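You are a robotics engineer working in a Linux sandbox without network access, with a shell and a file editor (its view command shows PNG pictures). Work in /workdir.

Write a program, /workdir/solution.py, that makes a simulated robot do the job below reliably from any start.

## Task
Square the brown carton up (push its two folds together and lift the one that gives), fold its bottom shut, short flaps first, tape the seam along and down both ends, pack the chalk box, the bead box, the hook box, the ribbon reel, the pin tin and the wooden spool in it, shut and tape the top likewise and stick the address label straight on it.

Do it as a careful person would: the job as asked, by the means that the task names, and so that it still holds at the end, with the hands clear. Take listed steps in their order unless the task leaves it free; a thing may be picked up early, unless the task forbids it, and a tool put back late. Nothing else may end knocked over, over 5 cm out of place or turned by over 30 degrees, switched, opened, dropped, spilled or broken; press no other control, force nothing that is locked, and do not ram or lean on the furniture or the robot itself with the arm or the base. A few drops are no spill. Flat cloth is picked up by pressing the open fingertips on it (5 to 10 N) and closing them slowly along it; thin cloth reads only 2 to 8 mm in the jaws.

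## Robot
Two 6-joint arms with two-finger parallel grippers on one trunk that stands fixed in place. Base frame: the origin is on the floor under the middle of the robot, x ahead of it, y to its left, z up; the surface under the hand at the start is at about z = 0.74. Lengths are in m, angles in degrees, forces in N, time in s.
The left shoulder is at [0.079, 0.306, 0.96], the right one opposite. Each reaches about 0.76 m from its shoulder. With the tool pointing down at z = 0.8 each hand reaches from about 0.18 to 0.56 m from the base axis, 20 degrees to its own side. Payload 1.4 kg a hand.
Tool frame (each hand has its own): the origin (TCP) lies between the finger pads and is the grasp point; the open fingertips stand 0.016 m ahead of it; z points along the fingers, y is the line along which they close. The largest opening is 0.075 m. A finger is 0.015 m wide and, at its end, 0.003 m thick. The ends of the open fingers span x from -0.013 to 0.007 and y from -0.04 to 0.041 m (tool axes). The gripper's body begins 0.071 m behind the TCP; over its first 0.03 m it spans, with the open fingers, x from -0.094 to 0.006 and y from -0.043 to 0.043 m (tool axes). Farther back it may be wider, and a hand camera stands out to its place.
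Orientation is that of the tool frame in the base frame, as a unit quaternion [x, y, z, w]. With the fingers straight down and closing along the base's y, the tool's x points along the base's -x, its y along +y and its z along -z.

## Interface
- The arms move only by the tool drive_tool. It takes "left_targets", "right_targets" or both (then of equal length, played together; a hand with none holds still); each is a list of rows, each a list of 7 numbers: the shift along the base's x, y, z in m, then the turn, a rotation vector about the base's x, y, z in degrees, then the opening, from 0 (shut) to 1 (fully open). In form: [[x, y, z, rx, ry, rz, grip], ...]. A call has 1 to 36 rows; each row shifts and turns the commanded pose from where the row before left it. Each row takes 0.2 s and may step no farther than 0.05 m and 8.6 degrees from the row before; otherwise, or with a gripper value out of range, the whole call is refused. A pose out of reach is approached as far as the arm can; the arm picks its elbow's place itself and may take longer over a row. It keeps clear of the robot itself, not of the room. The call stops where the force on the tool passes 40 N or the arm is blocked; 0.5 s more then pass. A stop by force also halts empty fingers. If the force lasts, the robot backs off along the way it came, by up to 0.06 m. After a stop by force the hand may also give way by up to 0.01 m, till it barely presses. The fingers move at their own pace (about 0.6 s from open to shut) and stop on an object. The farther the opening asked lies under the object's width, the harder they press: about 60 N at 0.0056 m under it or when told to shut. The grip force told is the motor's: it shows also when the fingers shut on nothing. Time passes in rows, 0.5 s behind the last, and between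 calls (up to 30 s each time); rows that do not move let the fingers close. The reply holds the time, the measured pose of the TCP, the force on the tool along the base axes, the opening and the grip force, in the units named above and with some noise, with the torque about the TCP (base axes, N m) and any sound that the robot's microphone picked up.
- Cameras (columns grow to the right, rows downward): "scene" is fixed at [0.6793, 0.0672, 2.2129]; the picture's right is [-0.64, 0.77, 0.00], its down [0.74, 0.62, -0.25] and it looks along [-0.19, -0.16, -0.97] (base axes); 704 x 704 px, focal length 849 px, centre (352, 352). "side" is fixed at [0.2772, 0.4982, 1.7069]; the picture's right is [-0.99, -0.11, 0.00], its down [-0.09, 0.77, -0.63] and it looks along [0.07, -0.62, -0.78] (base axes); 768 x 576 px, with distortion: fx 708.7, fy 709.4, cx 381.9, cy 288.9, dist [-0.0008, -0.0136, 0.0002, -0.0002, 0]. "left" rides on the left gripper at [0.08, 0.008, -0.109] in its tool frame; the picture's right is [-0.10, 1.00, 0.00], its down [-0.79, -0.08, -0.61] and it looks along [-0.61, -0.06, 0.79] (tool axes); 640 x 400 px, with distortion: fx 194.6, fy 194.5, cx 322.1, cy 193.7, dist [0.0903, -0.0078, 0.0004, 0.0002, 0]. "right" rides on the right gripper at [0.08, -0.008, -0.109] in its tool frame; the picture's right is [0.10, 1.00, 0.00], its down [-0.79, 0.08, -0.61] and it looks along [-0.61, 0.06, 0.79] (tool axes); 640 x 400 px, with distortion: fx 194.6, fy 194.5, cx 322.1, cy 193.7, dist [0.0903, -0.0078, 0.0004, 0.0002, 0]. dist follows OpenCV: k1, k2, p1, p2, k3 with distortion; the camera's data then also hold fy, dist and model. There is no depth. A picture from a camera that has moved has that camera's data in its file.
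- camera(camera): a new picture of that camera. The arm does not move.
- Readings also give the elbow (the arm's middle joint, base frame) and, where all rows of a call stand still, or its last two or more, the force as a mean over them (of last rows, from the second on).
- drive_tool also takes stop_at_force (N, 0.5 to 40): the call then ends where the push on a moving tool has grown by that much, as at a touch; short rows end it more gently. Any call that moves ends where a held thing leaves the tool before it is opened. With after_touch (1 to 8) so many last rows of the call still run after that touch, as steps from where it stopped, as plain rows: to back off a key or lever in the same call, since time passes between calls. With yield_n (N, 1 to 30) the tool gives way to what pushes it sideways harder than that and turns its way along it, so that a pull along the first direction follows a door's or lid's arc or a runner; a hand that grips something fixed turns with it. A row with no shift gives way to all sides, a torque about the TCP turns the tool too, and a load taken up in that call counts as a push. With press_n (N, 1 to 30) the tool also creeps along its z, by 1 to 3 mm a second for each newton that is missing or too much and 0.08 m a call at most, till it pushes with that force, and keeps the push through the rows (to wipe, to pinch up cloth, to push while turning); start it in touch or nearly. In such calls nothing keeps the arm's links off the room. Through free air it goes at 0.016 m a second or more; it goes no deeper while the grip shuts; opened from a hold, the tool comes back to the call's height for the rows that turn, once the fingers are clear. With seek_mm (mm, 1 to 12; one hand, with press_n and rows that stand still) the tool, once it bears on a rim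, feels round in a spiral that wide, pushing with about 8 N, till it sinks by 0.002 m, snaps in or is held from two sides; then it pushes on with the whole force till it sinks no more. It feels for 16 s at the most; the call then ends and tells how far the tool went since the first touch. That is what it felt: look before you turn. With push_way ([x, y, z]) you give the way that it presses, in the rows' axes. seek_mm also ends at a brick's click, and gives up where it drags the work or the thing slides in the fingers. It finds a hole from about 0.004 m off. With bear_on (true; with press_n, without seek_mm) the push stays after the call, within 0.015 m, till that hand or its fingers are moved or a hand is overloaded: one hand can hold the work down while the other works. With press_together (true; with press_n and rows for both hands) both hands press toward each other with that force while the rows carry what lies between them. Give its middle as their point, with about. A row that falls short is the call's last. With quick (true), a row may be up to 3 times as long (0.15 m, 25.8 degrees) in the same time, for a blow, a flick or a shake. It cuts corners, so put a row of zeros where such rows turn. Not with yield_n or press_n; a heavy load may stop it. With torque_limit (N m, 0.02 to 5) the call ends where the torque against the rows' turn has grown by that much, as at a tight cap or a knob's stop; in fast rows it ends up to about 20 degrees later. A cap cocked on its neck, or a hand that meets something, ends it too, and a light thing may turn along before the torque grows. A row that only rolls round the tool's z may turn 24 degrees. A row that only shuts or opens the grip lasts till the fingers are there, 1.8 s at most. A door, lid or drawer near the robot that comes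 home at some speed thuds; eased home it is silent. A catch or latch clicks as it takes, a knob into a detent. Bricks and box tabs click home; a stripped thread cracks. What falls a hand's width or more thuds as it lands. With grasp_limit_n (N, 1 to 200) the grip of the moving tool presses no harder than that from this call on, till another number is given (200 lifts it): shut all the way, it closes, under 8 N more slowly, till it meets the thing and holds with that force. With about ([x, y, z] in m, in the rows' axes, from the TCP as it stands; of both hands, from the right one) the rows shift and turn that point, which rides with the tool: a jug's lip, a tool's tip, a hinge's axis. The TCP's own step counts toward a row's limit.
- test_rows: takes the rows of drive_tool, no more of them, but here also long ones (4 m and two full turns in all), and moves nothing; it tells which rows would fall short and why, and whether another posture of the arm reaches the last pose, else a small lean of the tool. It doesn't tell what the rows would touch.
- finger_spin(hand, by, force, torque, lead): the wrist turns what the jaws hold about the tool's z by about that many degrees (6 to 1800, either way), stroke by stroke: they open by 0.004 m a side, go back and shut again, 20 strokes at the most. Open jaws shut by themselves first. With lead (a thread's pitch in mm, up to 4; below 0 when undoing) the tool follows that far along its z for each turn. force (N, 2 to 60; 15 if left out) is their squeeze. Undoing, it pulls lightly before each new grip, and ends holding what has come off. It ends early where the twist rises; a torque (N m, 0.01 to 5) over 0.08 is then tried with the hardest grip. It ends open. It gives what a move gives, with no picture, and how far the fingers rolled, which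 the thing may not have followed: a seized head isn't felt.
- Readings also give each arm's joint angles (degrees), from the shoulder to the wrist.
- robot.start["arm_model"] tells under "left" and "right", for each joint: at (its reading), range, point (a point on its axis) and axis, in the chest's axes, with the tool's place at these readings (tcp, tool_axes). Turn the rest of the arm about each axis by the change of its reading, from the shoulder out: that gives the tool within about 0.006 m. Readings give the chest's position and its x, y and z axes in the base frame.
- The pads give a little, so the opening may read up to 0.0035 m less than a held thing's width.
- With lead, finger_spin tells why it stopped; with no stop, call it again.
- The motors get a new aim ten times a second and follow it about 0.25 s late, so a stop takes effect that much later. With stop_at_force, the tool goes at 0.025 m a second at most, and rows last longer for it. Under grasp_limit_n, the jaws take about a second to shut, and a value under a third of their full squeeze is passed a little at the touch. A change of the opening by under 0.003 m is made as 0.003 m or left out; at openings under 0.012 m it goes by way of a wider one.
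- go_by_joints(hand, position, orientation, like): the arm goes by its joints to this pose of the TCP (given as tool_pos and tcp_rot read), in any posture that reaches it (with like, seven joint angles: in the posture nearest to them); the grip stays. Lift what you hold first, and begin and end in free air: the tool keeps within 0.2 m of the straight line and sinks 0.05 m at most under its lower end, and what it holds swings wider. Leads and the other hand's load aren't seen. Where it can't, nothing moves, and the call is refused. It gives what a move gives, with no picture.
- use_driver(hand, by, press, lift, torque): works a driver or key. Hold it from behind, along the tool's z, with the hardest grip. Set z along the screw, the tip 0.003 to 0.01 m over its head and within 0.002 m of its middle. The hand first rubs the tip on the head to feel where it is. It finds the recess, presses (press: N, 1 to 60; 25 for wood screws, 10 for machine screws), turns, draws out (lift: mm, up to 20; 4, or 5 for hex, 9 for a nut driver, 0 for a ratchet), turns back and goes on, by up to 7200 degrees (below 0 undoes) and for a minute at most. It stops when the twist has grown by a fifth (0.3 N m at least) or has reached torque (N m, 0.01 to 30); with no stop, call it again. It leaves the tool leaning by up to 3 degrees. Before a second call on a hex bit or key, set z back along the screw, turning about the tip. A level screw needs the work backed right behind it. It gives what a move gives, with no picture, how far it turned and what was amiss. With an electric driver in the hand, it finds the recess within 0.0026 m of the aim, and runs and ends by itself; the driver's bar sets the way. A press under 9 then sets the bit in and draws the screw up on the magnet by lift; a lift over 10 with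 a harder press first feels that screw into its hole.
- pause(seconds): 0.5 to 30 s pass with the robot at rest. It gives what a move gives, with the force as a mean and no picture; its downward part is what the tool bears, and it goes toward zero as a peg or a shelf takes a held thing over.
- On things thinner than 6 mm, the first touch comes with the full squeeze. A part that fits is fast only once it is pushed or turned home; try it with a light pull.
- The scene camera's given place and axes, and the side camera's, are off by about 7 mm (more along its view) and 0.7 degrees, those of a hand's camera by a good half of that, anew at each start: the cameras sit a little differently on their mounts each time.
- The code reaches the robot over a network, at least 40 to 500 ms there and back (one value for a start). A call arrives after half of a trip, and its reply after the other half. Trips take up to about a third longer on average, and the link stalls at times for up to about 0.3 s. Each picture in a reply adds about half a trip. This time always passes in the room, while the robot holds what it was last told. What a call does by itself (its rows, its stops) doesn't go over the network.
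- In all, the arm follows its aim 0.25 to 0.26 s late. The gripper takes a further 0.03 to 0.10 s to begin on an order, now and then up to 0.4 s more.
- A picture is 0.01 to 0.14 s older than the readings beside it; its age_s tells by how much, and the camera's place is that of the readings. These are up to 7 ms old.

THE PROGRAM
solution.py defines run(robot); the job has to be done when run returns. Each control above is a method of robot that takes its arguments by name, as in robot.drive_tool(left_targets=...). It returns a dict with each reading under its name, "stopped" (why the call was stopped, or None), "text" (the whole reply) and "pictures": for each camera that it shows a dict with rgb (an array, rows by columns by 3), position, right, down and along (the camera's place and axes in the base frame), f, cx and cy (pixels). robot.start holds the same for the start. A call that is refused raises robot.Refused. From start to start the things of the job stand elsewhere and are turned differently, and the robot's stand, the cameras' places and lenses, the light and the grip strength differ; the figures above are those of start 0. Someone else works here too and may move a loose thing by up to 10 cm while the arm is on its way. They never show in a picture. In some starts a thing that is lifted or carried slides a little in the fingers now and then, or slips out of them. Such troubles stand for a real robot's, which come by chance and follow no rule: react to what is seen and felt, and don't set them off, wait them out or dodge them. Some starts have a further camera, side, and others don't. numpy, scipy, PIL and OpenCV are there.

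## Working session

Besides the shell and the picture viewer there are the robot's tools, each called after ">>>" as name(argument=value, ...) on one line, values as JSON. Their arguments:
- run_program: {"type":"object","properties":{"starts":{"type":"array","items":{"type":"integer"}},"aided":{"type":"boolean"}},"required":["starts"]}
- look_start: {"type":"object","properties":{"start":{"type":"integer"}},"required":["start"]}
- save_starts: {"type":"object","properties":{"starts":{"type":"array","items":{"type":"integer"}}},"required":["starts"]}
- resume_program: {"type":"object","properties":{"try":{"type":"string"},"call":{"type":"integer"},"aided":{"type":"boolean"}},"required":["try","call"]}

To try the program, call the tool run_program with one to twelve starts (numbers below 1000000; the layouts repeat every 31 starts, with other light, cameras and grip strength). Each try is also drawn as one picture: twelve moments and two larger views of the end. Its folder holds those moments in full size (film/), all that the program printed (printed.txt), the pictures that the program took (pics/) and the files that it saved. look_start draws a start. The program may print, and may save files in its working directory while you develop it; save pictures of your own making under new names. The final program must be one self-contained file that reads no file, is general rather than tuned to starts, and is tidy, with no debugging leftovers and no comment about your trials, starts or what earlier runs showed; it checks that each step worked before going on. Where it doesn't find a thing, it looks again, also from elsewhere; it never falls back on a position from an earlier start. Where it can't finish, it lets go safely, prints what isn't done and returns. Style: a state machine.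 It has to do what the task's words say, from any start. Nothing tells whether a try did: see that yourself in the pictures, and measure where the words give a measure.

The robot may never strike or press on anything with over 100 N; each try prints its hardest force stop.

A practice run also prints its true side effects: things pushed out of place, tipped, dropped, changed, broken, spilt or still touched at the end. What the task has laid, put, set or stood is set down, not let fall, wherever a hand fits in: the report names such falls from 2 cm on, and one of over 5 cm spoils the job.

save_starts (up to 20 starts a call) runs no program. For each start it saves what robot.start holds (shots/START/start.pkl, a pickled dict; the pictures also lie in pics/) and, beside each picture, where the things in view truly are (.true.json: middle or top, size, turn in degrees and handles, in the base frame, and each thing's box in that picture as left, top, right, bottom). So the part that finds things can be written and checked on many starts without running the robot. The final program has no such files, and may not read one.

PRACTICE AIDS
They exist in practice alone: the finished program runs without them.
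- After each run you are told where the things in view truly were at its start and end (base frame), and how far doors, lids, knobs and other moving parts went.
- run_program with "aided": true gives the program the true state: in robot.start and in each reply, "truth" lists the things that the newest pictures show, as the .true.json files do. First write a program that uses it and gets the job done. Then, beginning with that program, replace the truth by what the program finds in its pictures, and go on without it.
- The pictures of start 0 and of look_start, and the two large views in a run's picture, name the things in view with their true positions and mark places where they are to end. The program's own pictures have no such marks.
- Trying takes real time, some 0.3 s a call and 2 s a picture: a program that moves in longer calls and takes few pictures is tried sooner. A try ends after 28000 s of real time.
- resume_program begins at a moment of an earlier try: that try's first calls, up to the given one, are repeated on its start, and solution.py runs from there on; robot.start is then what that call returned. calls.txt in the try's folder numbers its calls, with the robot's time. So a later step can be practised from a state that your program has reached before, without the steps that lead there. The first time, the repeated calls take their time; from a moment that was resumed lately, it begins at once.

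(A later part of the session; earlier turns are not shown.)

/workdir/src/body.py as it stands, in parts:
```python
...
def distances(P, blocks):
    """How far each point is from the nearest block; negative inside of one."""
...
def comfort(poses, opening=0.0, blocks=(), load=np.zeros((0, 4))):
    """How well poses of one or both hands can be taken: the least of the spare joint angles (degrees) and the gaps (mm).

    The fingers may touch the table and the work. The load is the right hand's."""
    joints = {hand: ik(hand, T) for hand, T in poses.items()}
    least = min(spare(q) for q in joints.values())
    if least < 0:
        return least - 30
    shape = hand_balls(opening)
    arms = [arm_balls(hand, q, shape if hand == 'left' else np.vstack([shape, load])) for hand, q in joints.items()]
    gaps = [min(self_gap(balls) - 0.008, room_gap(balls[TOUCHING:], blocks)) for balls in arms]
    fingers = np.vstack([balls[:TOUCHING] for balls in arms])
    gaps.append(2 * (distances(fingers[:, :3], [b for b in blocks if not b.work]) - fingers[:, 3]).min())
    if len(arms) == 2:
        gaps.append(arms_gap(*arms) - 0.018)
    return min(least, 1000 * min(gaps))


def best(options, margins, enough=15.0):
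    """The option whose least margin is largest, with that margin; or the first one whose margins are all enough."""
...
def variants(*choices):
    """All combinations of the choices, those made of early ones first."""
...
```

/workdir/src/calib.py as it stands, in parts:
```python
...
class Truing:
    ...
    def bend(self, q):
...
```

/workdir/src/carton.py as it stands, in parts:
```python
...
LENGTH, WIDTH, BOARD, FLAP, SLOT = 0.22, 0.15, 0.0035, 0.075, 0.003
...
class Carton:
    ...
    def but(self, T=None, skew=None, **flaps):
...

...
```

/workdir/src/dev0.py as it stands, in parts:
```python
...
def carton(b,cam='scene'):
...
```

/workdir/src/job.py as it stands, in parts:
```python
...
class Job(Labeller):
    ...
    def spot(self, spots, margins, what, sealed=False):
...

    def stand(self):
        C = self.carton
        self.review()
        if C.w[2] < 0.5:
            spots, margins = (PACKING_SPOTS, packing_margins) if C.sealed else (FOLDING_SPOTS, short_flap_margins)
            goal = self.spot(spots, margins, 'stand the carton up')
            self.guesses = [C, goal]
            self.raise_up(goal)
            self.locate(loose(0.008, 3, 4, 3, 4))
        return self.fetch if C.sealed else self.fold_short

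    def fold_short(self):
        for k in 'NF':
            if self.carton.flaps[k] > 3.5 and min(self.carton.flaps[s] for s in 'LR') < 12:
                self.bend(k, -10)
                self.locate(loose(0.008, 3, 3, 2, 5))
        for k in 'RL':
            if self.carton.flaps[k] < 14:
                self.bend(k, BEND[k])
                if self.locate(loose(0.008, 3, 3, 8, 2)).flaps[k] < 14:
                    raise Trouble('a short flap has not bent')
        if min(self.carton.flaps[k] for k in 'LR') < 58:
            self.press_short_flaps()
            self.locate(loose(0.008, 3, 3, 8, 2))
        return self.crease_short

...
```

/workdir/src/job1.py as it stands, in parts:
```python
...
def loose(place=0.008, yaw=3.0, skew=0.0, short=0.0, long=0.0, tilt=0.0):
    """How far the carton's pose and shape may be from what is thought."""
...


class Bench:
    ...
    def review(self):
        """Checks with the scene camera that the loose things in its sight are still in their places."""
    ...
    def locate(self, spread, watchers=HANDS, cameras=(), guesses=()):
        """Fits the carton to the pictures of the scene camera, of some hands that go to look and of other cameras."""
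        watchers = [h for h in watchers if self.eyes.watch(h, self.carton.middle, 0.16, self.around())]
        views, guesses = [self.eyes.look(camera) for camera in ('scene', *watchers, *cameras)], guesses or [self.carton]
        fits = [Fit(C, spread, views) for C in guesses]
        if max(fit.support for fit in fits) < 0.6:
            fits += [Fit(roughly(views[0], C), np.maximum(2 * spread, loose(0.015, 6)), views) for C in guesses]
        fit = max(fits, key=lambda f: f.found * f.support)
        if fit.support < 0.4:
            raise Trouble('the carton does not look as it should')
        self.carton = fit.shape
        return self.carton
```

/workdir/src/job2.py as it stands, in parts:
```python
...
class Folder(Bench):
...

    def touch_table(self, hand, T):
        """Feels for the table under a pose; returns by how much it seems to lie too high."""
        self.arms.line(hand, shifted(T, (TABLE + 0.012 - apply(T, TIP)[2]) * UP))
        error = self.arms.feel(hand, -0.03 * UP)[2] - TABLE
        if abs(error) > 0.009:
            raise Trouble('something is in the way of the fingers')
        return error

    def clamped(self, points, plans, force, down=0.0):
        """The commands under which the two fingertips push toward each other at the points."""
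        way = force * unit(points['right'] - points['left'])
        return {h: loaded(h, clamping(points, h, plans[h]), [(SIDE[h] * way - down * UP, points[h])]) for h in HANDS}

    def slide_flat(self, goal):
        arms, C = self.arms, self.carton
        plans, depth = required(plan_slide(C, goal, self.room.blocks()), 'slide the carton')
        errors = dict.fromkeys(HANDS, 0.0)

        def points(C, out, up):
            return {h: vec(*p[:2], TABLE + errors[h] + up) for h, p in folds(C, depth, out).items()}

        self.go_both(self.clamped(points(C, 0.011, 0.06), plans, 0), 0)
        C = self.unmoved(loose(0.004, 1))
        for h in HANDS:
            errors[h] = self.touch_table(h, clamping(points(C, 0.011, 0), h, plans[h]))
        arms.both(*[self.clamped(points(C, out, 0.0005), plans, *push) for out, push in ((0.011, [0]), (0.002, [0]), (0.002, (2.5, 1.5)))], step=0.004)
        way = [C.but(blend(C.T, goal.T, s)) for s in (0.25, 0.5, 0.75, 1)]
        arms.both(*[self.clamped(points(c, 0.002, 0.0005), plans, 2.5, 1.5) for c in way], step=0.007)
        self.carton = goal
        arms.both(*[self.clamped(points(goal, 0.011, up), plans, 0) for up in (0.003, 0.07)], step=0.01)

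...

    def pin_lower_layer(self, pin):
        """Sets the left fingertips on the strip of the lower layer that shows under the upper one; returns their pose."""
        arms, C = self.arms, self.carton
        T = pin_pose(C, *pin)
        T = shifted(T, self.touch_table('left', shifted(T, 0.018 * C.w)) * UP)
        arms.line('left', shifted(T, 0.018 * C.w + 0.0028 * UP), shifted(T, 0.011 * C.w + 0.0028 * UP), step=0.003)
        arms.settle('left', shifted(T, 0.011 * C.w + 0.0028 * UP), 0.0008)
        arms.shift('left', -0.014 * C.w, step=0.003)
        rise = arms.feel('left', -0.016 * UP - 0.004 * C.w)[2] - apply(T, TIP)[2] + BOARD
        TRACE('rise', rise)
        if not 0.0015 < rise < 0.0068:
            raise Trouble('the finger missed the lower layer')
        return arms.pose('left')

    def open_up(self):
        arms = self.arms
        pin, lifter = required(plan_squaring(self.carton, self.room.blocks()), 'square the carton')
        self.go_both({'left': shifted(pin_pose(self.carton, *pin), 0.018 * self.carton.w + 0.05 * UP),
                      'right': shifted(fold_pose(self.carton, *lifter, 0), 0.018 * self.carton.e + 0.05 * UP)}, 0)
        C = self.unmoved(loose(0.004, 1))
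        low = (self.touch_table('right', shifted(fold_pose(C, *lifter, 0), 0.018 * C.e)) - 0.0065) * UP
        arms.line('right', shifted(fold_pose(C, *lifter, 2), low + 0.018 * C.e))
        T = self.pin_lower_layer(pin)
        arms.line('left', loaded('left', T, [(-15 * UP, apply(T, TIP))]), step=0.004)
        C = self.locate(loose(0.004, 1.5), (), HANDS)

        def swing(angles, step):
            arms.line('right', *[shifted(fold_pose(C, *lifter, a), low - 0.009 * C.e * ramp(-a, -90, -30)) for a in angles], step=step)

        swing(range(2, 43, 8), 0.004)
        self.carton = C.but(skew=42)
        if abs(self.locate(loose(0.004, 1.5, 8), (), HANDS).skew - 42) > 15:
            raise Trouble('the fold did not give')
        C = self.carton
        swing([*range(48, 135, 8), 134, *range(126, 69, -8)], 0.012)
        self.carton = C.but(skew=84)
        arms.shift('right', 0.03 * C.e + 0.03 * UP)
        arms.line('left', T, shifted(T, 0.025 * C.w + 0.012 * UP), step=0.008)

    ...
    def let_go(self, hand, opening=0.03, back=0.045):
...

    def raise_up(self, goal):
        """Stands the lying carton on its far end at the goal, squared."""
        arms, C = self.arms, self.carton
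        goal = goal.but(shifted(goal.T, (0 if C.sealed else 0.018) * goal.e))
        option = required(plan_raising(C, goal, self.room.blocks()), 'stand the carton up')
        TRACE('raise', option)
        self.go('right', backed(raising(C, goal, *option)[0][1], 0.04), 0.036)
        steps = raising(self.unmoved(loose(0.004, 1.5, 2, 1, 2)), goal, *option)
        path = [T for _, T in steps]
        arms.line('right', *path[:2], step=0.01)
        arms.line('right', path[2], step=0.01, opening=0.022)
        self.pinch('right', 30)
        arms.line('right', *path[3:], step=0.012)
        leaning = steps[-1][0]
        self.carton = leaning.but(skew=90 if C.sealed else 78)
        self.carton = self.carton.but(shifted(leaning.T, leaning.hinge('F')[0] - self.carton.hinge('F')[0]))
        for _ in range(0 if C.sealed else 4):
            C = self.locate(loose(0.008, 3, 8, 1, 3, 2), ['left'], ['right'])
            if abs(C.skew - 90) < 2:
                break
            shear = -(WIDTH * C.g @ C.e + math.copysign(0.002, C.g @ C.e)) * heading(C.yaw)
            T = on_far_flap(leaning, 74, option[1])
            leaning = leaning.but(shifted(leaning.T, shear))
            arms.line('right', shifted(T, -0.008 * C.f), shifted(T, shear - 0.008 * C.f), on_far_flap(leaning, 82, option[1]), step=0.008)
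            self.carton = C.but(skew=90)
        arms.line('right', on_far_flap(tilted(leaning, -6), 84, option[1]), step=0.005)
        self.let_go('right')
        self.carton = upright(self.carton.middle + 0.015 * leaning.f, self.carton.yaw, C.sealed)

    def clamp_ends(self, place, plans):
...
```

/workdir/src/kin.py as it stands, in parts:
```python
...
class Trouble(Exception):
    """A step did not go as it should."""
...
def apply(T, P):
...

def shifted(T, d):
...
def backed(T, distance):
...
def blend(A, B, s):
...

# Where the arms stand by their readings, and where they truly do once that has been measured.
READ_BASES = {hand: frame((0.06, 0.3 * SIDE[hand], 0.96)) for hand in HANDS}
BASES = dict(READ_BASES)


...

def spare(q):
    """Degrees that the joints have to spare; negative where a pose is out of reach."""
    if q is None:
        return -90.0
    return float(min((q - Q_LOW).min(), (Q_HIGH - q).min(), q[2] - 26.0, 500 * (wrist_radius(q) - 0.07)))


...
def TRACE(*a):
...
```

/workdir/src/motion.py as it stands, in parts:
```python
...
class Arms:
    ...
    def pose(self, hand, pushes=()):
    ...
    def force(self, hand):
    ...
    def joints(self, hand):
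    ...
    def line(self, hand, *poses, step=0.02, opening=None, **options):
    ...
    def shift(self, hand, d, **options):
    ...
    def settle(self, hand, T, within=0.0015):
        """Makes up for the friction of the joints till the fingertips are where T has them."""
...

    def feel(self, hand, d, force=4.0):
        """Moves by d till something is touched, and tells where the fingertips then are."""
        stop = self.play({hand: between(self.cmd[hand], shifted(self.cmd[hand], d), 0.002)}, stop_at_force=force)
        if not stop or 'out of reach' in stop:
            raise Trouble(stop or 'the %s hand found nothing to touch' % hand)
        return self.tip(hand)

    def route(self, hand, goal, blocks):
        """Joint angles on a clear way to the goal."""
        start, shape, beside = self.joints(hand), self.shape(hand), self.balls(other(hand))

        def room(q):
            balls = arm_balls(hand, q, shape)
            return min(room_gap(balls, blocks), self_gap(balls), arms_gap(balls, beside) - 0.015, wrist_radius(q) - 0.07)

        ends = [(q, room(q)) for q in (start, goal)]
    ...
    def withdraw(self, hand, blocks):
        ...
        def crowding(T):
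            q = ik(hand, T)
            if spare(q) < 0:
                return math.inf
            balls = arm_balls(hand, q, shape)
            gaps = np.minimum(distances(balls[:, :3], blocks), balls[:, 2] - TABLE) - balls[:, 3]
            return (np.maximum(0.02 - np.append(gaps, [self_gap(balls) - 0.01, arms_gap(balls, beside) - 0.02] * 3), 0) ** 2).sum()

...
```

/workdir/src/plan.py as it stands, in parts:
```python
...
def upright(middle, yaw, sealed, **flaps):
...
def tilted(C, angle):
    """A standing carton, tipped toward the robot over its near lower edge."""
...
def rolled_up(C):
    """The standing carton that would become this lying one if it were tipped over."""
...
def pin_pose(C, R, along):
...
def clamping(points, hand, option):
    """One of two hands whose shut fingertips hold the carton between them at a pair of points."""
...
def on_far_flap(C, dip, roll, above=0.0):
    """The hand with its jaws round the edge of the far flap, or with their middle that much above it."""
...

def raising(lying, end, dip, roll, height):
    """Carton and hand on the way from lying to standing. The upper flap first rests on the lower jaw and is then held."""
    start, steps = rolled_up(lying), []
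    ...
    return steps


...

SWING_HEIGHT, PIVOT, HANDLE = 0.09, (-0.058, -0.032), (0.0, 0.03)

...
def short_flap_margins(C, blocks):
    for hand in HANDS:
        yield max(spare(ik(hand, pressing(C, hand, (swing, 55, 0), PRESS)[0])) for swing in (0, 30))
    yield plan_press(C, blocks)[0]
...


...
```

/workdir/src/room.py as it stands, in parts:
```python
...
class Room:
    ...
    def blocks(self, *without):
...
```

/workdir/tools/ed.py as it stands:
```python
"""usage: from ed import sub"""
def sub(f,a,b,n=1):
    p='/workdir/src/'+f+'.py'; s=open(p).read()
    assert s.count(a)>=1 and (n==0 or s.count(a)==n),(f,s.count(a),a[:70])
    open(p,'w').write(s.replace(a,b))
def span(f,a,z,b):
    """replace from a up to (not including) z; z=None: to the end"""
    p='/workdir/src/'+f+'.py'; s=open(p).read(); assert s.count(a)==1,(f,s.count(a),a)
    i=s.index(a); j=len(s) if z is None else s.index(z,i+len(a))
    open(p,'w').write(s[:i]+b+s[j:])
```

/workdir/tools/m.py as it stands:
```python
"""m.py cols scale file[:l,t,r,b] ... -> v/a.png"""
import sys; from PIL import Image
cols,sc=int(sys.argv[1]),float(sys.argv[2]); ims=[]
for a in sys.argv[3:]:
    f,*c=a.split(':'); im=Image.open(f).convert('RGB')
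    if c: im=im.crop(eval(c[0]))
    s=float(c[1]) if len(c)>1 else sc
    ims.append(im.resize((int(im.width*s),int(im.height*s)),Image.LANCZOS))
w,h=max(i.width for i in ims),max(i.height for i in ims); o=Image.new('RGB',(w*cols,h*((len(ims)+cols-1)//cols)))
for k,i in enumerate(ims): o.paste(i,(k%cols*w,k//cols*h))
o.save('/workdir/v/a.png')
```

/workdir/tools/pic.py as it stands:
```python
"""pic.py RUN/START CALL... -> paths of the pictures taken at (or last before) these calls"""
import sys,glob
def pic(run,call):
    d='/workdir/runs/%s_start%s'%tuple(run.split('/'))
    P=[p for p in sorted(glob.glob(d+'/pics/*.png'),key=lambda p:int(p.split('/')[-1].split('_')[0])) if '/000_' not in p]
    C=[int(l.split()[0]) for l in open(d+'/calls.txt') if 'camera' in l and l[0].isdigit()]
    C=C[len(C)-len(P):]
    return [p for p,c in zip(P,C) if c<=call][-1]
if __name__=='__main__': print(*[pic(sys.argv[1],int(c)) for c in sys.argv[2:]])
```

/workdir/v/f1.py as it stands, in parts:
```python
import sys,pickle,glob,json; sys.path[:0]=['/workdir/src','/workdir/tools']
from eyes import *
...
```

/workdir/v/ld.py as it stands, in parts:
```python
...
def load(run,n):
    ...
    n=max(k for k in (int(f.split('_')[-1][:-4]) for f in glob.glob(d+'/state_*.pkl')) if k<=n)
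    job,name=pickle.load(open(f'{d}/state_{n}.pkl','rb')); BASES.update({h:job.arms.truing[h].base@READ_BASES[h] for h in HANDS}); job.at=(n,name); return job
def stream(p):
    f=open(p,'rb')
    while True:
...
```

```bash
cd /workdir; cat > /tmp/e2.py <<'X'
import sys; sys.path.insert(0,'/workdir/tools')
from ed import *
# joint offsets in the limits
sub('kin','''# Where the arms stand by their readings, and where they truly do once that has been measured.
''','''# Where the arms stand by their readings; where they truly do and how far their joints are off, once that is measured.
''')
sub('kin','BASES = dict(READ_BASES)\n','BASES, OFFSETS = dict(READ_BASES), dict.fromkeys(HANDS, 0.0)\n')
sub('kin','def spare(q):','def spare(hand, q):')
sub('kin','''    return float(min((q - Q_LOW).min(), (Q_HIGH - q).min(),''','''    read = q - OFFSETS[hand]
    return float(min((read - Q_LOW).min(), (Q_HIGH - read).min(),''')
sub('body','min(spare(q) for q in joints.values())','min(spare(hand, q) for hand, q in joints.items())')
sub('motion','if spare(q) < 0','if spare(hand, q) < -2')
sub('motion','''READ_BASES[h] for h in HANDS})
''','''READ_BASES[h] for h in HANDS})
        OFFSETS.update({h: truing[h].offsets for h in HANDS})
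''')
for f in ('eyes','job1','plan'): sub(f,'spare(ik(hand,','spare(hand, ik(hand,')
sub('harness',"BASES.update({h:job.arms.truing[h].base@READ_BASES[h] for h in HANDS})","BASES.update({h:job.arms.truing[h].base@READ_BASES[h] for h in HANDS}); OFFSETS.update({h:job.arms.truing[h].offsets for h in HANDS})")
# A: touch by position
span('motion','    def feel(self','    def route','''    def lag(self, hand):
        """How far the fingertips stand above where they were told to go."""
        return (self.tip(hand) - apply(self.cmd[hand], TIP))[2]

    def feel(self, hand, step, trail):
        """Lowers a hand step by step till it lags more than it does in free air. Returns the height of what it touches."""
        for _ in range(16):
            self.shift(hand, step)
            beyond = self.lag(hand) - trail
            TRACE('feel', hand, self.tip(hand)[2], beyond, self.force(hand))
            if beyond > 0.0032:
                return self.tip(hand)[2] + 0.2 * beyond
        raise Trouble('the %s hand found nothing to touch' % hand)

''')
span('job2','    def touch_table','    def clamped','''    def touch_table(self, hand, T):
        """Feels for the table under a pose. Returns by how much it seems to lie too high, and the hand's lag in free air."""
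        self.arms.line(hand, shifted(T, (TABLE + 0.01 - apply(T, TIP)[2]) * UP), step=0.012)
        self.arms.shift(hand, -0.002 * UP)
        trail = self.arms.lag(hand)
        error = self.arms.feel(hand, -0.002 * UP, trail) - TABLE
        TRACE('table', hand, error, trail)
        if abs(error) > 0.011:
            raise Trouble('something is in the way of the fingers')
        return error, trail

''')
sub('job2','errors[h] = self.touch_table(h, clamping(points(C, 0.011, 0), h, plans[h]))','''errors[h], _ = self.touch_table(h, clamping(points(C, 0.011, 0), h, plans[h]))
            arms.shift(h, 0.004 * UP)''')
span('job2','    def pin_lower_layer','    def open_up','''    def pin_lower_layer(self, pin):
        """Sets the left fingertips on the strip of the lower layer that shows under the upper one; returns their pose."""
        arms, height = self.arms, 0.0022
        error, trail = self.touch_table('left', shifted(pin_pose(self.carton, *pin), 0.018 * self.carton.w))
        for beyond in (0.003, 0.004, 0.005, 0.003, 0.006):
            C = self.carton
            before = shifted(pin_pose(C, *pin), 0.011 * C.w + (error + height) * UP)
            arms.line('left', shifted(before, 0.007 * C.w + 0.003 * UP), before, step=0.003)
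            arms.settle('left', before, 0.0008)
            arms.shift('left', -(0.011 + beyond) * C.w, step=0.003)
            rise = arms.feel('left', -0.002 * UP - 0.0005 * C.w, trail) - TABLE - error
            TRACE('rise', rise)
            if abs(rise - BOARD) < 0.0018:
                return arms.pose('left')
            height += math.copysign(0.0012, BOARD - rise)
            arms.shift('left', 0.009 * UP)
            self.locate(loose(0.004, 1.5), (), HANDS)
        raise Trouble('the finger missed the lower layer')

''')
sub('job2',"0.018 * C.e)) - 0.0065) * UP","0.018 * C.e))[0] - 0.0065) * UP")
# B: raising and shifting
span('plan','def raising(','SWING_HEIGHT, PIVOT','''def raising(C, end, dip, roll, height):
    """Carton and hand on the way from lying or standing to standing elsewhere, held by the far flap from the third step on.

    The flap of a lying carton first rests on the lower jaw."""
    if C.w[2] < 0.5:
        start, steps = rolled_up(C), [(0, 90, 0, 0.008), (0, 78, 0, 0.015), (0, 62, 0, 0.008), (0.15, 50, 0.7 * height, 0), (0.6, 38, height, 0)]
    else:
        start, steps = C, [(0, 0, 0, 0)] * 3 + [(0, 14, 0, 0), (0, 26, height, 0)]
    poses = []
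    for share, tilt, lift, above in steps + [(1, 26, height, 0), (1, 14, 0.002, 0), (1, 7, 0, 0)]:
        c = tilted(start.but(blend(start.T, end.T, share)), tilt)
        c = c.but(shifted(c.T, lift * UP), **C.flaps)
        poses.append((c, on_far_flap(c, float(np.clip(94 - tilt, dip, 82)), roll, above)))
    return poses


def set_down(leaning, roll):
    return on_far_flap(tilted(leaning, -6), 84, roll)


def plan_raising(C, end, blocks):
    def margins(option):
        steps = raising(C, end, *option)
        for T in (backed(steps[0][1], 0.035), backed(set_down(steps[-1][0], option[1]), 0.04)):
            yield comfort({'right': T}, 0.04, blocks) + 4
        for c, T in steps[::-1]:
            yield comfort({'right': T}, 0, blocks)
        for c, T in steps[3:-1]:
            yield 1000 * distances(c.points(), blocks).min()

    return best(variants((30, 37, 44), (-90, 90), (0.02, 0.06)), margins, 8)


''')
sub('job2','''"""Stands the lying carton on its far end at the goal, squared."""''','''"""Takes the carton by its far flap and stands it at the goal, squared."""''')
sub('job2','''        goal = goal.but(shifted(goal.T, (0 if C.sealed else 0.018) * goal.e))
''','''        goal = before_shearing(goal)
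''')
sub('plan','def set_down(','''def before_shearing(goal):
    """Where an open carton is first set down, as squaring it draws it to the left."""
    return goal.but(shifted(goal.T, (0 if goal.sealed else 0.018) * goal.e))


def set_down(''')
sub('job2',"on_far_flap(tilted(leaning, -6), 84, option[1])","set_down(leaning, option[1])")
sub('job2',"self.carton.yaw, C.sealed)","self.carton.yaw, C.sealed, **C.flaps)")
sub('job2','''        self.let_go('right')
        self.carton = upright(self.carton.middle + 0.015 * leaning.f, self.carton.yaw, C.sealed, **C.flaps)
''','''        self.carton = upright(self.carton.middle + 0.015 * leaning.f, self.carton.yaw, C.sealed, **C.flaps)
        self.let_go('right', back=0.04)
''')
span('job','    def stand(self):','    def fold_short','''    def stand(self):
        """Brings the carton, open end up and squared, to a place where it can be worked on."""
        C = self.carton
        self.review()
        spots, margins = (PACKING_SPOTS, packing_margins) if C.sealed else (FOLDING_SPOTS, short_flap_margins)
        lying, askew = C.w[2] < 0.5, not C.sealed and abs(C.skew - 90) > 5.5 and min(C.flaps[k] for k in 'LR') < 14
        if not (lying or askew or min(margins(C, self.room.blocks())) < 1):
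            return self.fetch if C.sealed else self.fold_short

        def all_margins(goal, blocks):
            yield plan_raising(C, before_shearing(goal), blocks)[0] + 5
            yield from margins(goal, blocks)

        if self.packed:
            self.bend('F', -1, self.spot(spots, margins, 'shift the carton'))
        else:
            self.guesses = [C, self.spot(spots, all_margins, 'stand the carton up')]
            self.raise_up(self.guesses[1])
        self.locate(loose(0.008, 3, 4, 3, 4))
        return self.stand

''')
sub('job1','fit = max(fits, key=lambda f: f.found * f.support)','fit = max(fits, key=lambda f: f.support * f.found ** 0.15)')
X
python3 /tmp/e2.py; sed -i 's/job.at=(n,name)/OFFSETS.update({h:job.arms.truing[h].offsets for h in HANDS}); job.at=(n,name)/' v/ld.py; sed -n 110,265p src/vision.py
```

```text
                    p = p[np.diff(np.floor(walked), prepend=0) > 0]
                    tail = [*block.T[:3, a], *(block.T[:3, :3] @ out), i, len(rows), faces]
                    rows.append(np.column_stack([p, apply(block.T, p), np.tile(tail, (len(p), 1))]))
        rows = np.vstack(rows)
        rows = rows[view.shows(rows[:, 3:6], 4)]
        P, along, out = rows[:, 3:6], rows[:, 6:9], rows[:, 9:12]
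        far = np.linalg.norm(P - eye, axis=1)
        ray = (P - eye) / far[:, None]
        aside = np.cross(ray, along)
        aside *= (np.sign((aside * out).sum(axis=1)) / (np.linalg.norm(aside, axis=1) + 1e-9))[:, None]
        pixel, wide = 1 / view.focal[0], np.maximum(0.008 / far, 2.5 / view.focal[0])[:, None]
        (_, face, _), (_, _, broad_rim), (inner, _, on_rim), (next_to, _, to_rim), (outer, _, _), (farther, next_face, _) = (
            first_hits(eye, ray + s * aside, blocks) for s in (-wide, -pixel, -0.1 * pixel, 0.1 * pixel, 1.8 * pixel, wide))
        drop = np.abs(((eye + farther[:, None] * (ray + wide * aside) - P) * face).sum(axis=1))
        in_line = np.abs((face * next_face).sum(axis=1)) > 0.9
        joined = (np.abs(next_to - far) < 0.002) & ~to_rim & ~on_rim
        beside, _, rim_beside = first_hits(eye, ray + pixel * aside, blocks)
        hinged = np.sum([distances(P, [block]) < 0.0045 for block in blocks], axis=0) > 1
        kind = np.select([(rows[:, 14] == 1) & (outer > 8), in_line & joined & (farther < 8),
                          (rows[:, 14] == 2) & rim_beside & (beside < 8) & ~hinged, (farther < 8) & (~in_line | (drop > 0.02))],
                         [FREE, CREASE, RIM_EDGE, STEP], -1)
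        grounded = P[:, 2] < TABLE + 0.002
        keep = (inner > far - 0.002) & (outer > far - 0.012) & (kind >= 0) & ~(broad_rim & (P[:, 2] < TABLE + 0.008))
        self.local, self.block, self.kind = rows[keep, :3], rows[keep, 12].astype(int), kind[keep]
        self.edge = rows[keep, 13].astype(int)
        self.uv = view.pixels(P[keep])
        tangent = view.pixels(P[keep] + 0.001 * along[keep]) - self.uv
        normal = tangent[:, ::-1] * (1, -1) / (np.linalg.norm(tangent, axis=1, keepdims=True) + 1e-9)
        self.normal = normal * np.sign(((view.pixels(P[keep] + 0.001 * aside[keep]) - self.uv) * normal).sum(axis=1))[:, None]
        self.slack = 0.5 + np.where((kind == STEP) | grounded, 0.002, 0.0006)[keep] * view.focal[0] / far[keep]

    def offsets(self, view, blocks, T):
        """How far each point moves outward in the picture with other blocks or another camera pose."""
        frames = np.array([b.T for b in blocks])[self.block]
        P = np.einsum('nij,nj->ni', frames[:, :3, :3], self.local) + frames[:, :3, 3]
        return ((view.pixels(P, T) - self.uv) * self.normal).sum(axis=1)

    def scores(self, view, own, black, reach):
        """For each point and each offset up to the reach: how much the picture there looks like its edge."""
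        uv = self.uv[:, None] + np.arange(-reach - 4, reach + 5)[None, :, None] * self.normal[:, None]
        beside = 1.5 * (self.normal[:, ::-1] * (1, -1))[:, None]
        log = sum(view.read(view.log, uv + s * beside) for s in (-1, 0, 1)) / 3 - view.level
        colour, light, like, dark = np.exp(log / 2), log.mean(axis=2), view.read(own, uv), view.read(black, uv)

        def at(profile, k):
            return profile[:, 4 + k:profile.shape[1] - 4 + k]

        change = [np.linalg.norm(at(colour, k + 1) - at(colour, k - 1), axis=2) for k in (-1, 0, 1)]
        sharp = (change[1] / (np.max(change, axis=0) + 1e-6)) ** 4 * ramp(change[1], 0.015, 0.09)
        dip = [at(light, k - 3) + at(light, k + 3) - 2 * at(light, k) for k in (-1, 0, 1)]
        lowest = ramp(dip[1] / (np.abs(dip).max(axis=0) + 1e-6), 0, 1) ** 4
        valley = lowest * ramp(np.minimum(at(light, -3), at(light, 3)) - at(light, 0), 0.015, 0.07)
        outside, robot = np.minimum(at(like, 3), at(like, 4)), np.minimum(at(dark, 2), at(dark, 4))
        fits = np.choose(self.kind[:, None], [
            sharp * (1 - 0.85 * outside) * (1 - 0.8 * robot), 0.5 * sharp * (1 - 0.5 * robot),
            0.7 * sharp * ramp(at(light, -2) - at(light, 1), 0.05, 0.3), 0.7 * valley * at(like, 3)])
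        return fits * np.maximum(at(like, -2), at(like, -4))


def edge_lines(score, place, most=4):
    """The best straight lines through the scores of one edge: (gain, offset at each point, weights)."""
    n, reach = len(score), score.shape[1] // 2
    wide = np.maximum(score, 0.85 * cv2.dilate(score.astype(np.float32), np.ones((1, 3))))
    slopes = np.arange(-min(reach, 3 * n), min(reach, 3 * n) + 1)
    columns = np.rint(slopes[:, None] * place).astype(int)[:, :, None] + np.arange(2 * reach + 1) + reach
    sums = np.pad(wide, ((0, 0), (reach, reach)))[np.arange(n)[None, :, None], columns].sum(axis=1).astype(np.float32)
    peaks = np.argwhere((sums >= cv2.dilate(sums, np.ones((7, 5)))) & (sums > max(1.2, 0.2 * n)))
    lines = []
    for i, j in sorted(peaks, key=lambda p: -sums[p[0], p[1]])[:most]:
        near = np.clip(columns[i, :, j, None] - reach + np.arange(-2, 3), 0, 2 * reach)
        weight = score[np.arange(n)[:, None], near] * (0.2, 0.9, 1, 0.9, 0.2) + 1e-6
        lines.append((sums[i, j] - 0.15 * n, (near * weight).sum(axis=1) / weight.sum(axis=1) - reach, weight.max(axis=1)))
    return lines


def agreeing(edges, start):
    """Picks for each edge the line, if any, that agrees best with the other edges and the guess.

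    All is in units of the guess's spread. Gives the change and its covariance."""
    score, x, P = np.zeros(1), start[None], np.eye(len(start))[None]
    for J, place, slack, lines in sorted(edges, key=lambda e: -e[3][0][0]):
        options = [(score, x, P)]
        for gain, offset, weight in lines:
            lever = place - np.average(place, weights=weight)
            fit = np.array([weight / weight.sum(), weight * lever / math.sqrt(weight.sum() * (weight * lever ** 2).sum())])
            fit *= math.sqrt(min(weight.sum(), 16) / 8) / slack
            H, z = fit @ J, fit @ offset
            PH = P @ H.T
            S = np.linalg.inv(H @ PH + np.eye(2))
            miss = z - x @ H.T
            cost = np.einsum('ni,nij,nj->n', miss, S, miss) - 0.3 * np.log(np.linalg.det(S))
            options.append((score + 1.5 * gain - cost / 2, x + np.einsum('nij,nj->ni', PH @ S, miss), P - PH @ S @ PH.transpose(0, 2, 1)))
        score, x, P = (np.concatenate(part) for part in zip(*options))
        best = np.argsort(-score)[:40]
        score, x, P = score[best], x[best], P[best]
    return x[0], P[0]


class Fit:
    """A shape and the poses of some cameras, each moved within its spread till the edges match the pictures.

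    shape, moves (of the cameras), spread (what is left of the shape's), support (the share of
    its free outline that was found) and found (how many points of the outline were) are the result."""

    def __init__(self, shape, spread, views, colour=View.brown):
        self.guess, self.views, self.n = shape, views, len(spread)
        self.scale = np.concatenate([spread] + [v.spread for v in views])
        self.maps = [(colour(v), v.black()) for v in views]
        x = np.zeros(len(self.scale))
        for share in (2.5, 1.2, 0.4, 0.0):
            edges = self.edges(x, share)
            change, P = agreeing(edges, -x)
            x = x + change
        self.edges(x, 0.0)
        self.shape, self.moves = self.unpack(x)
        self.spread = (np.sqrt(np.abs(np.diag(P))) * self.scale)[:self.n]
        self.strain, self.x, self.P = float(x @ x), x, P

    def unpack(self, x):
        x = x * self.scale
        parts = x[self.n:].reshape(-1, 6)
        return self.guess.nudged(x[:self.n]), [shifted(about(v.pivot, spin(d[3:])), d[:3]) for v, d in zip(self.views, parts)]

    def edges(self, x, share):
        """For each edge in each view: how its points move with x, and the lines that it may lie on."""
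        shape, moves = self.unpack(x)
        blocks = shape.blocks()
        steps = []
        for i, step in enumerate(0.01 * np.eye(len(x))):
            other_shape, other_moves = self.unpack(x + step)
            steps.append((other_shape.blocks() if i < self.n else blocks, other_moves))
        edges, seen, self.found = [], [0.0], 0.0
        for k, given in enumerate(self.views):
            view = copy.copy(given)
            view.T = moves[k] @ given.T
            view.hidden = np.column_stack([apply(moves[k], given.hidden[:, :3]), given.hidden[:, 3]])
            outline = Outline(view, blocks, 5.0)
            if len(outline.uv) < 3:
                continue
            J = np.column_stack([outline.offsets(view, b, m[k] @ given.T) for b, m in steps]) * 100
            reach = np.clip(share * np.linalg.norm(J, axis=1) + 2 * outline.slack + 1, 3, 50).astype(int)
            scores = outline.scores(view, *self.maps[k], reach.max())
            close = np.abs(np.arange(-reach.max(), reach.max() + 1)) <= 1.5 * outline.slack[:, None] + 0.5
            seen += list((scores * close).max(axis=1)[outline.kind == FREE])
            self.found += (scores * close).max(axis=1).sum()
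            for edge in np.unique(outline.edge):
                i = np.flatnonzero(outline.edge == edge)
                if len(i) < 3:
                    continue
                place = np.linalg.norm(outline.uv[i] - outline.uv[i[0]], axis=1)
                place, r = 2 * place / place.max() - 1, reach[i].max()
                lines = edge_lines(scores[i, reach.max() - r:reach.max() + r + 1], place)
                if lines:
                    edges.append((J[i], place, outline.slack[i].mean(), lines))
        self.support = float(np.mean(seen))
        return edges
```

```bash
cd /workdir; grep -n "see@" runs/094_start0/trace.txt | grep "right" | grep -v gun | head -12 | cut -c1-60 | tr '\n' ';'; grep "peek@" runs/094_start5/trace.txt | sed -n 22,30p | cut -c1-12 | tr '\n' ' '; python3 tools/m.py 2 1.0 start0/pics/000_left.png:"(120,0,520,250)":1.5 $(python3 tools/pic.py 094/5 562):"(100,0,540,275)":1.36
```

```text
149:  see@396 chalk box right 0.85 [0 0] 1;161:  see@426 bead box right 0.87 [0 2] 0;175:  see@461 hook box right 0.85 [-1  2] 1;185:  see@484 ribbon reel right 0.92 [-1  2] 0;203:  see@523 ribbon reel right 0.91 [-1  1] 0;221:  see@564 ribbon reel right 0.91 [-1  1] 0;234:  see@586 ribbon reel right 0.88 [0 1] 0;252:  see@625 ribbon reel right 0.91 [-1  0] 0;268:  see@666 pin tin right 0.79 [-1  0] 0;276:  see@683 wooden spool right 0.84 [1 3] 0;391:  see@952 hanging label right 0.49 [10  3] 95;396:  see@965 stuck label right 0.89 [-2  1] 90;  peek@596 [   peek@599 [   peek@602 [   peek@636 [   peek@639 [   peek@642 [   peek@676 [   peek@679 [   peek@682 [ 
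```

View /workdir/v/a.png

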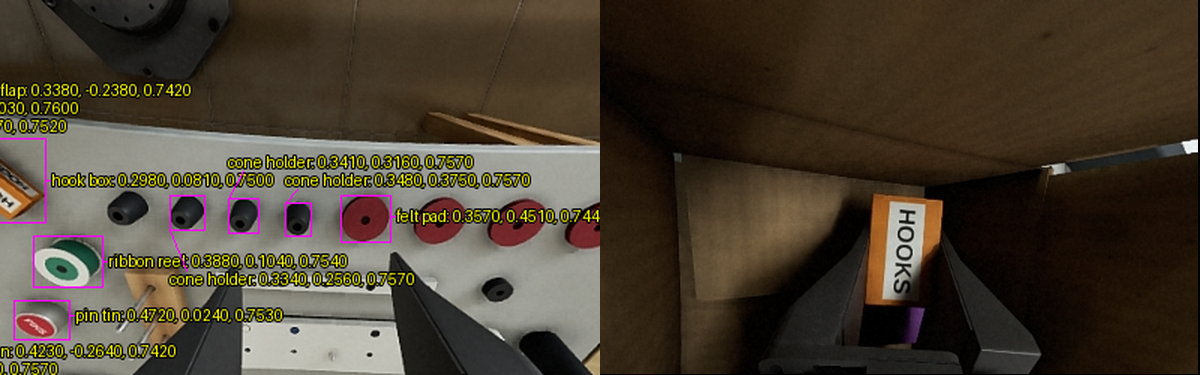

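```bash
cd /workdir; python3 tools/m.py 2 1.0 $(python3 tools/pic.py 094/0 396):"(130,0,520,250)":1.55 $(python3 tools/pic.py 094/4 $(grep "see@.*chalk box \(right\|left\)" runs/094_start4/trace.txt | head -1 | grep -o "[0-9]*" | head -1)):"(130,0,520,250)":1.55
```

```text
(no output)
```

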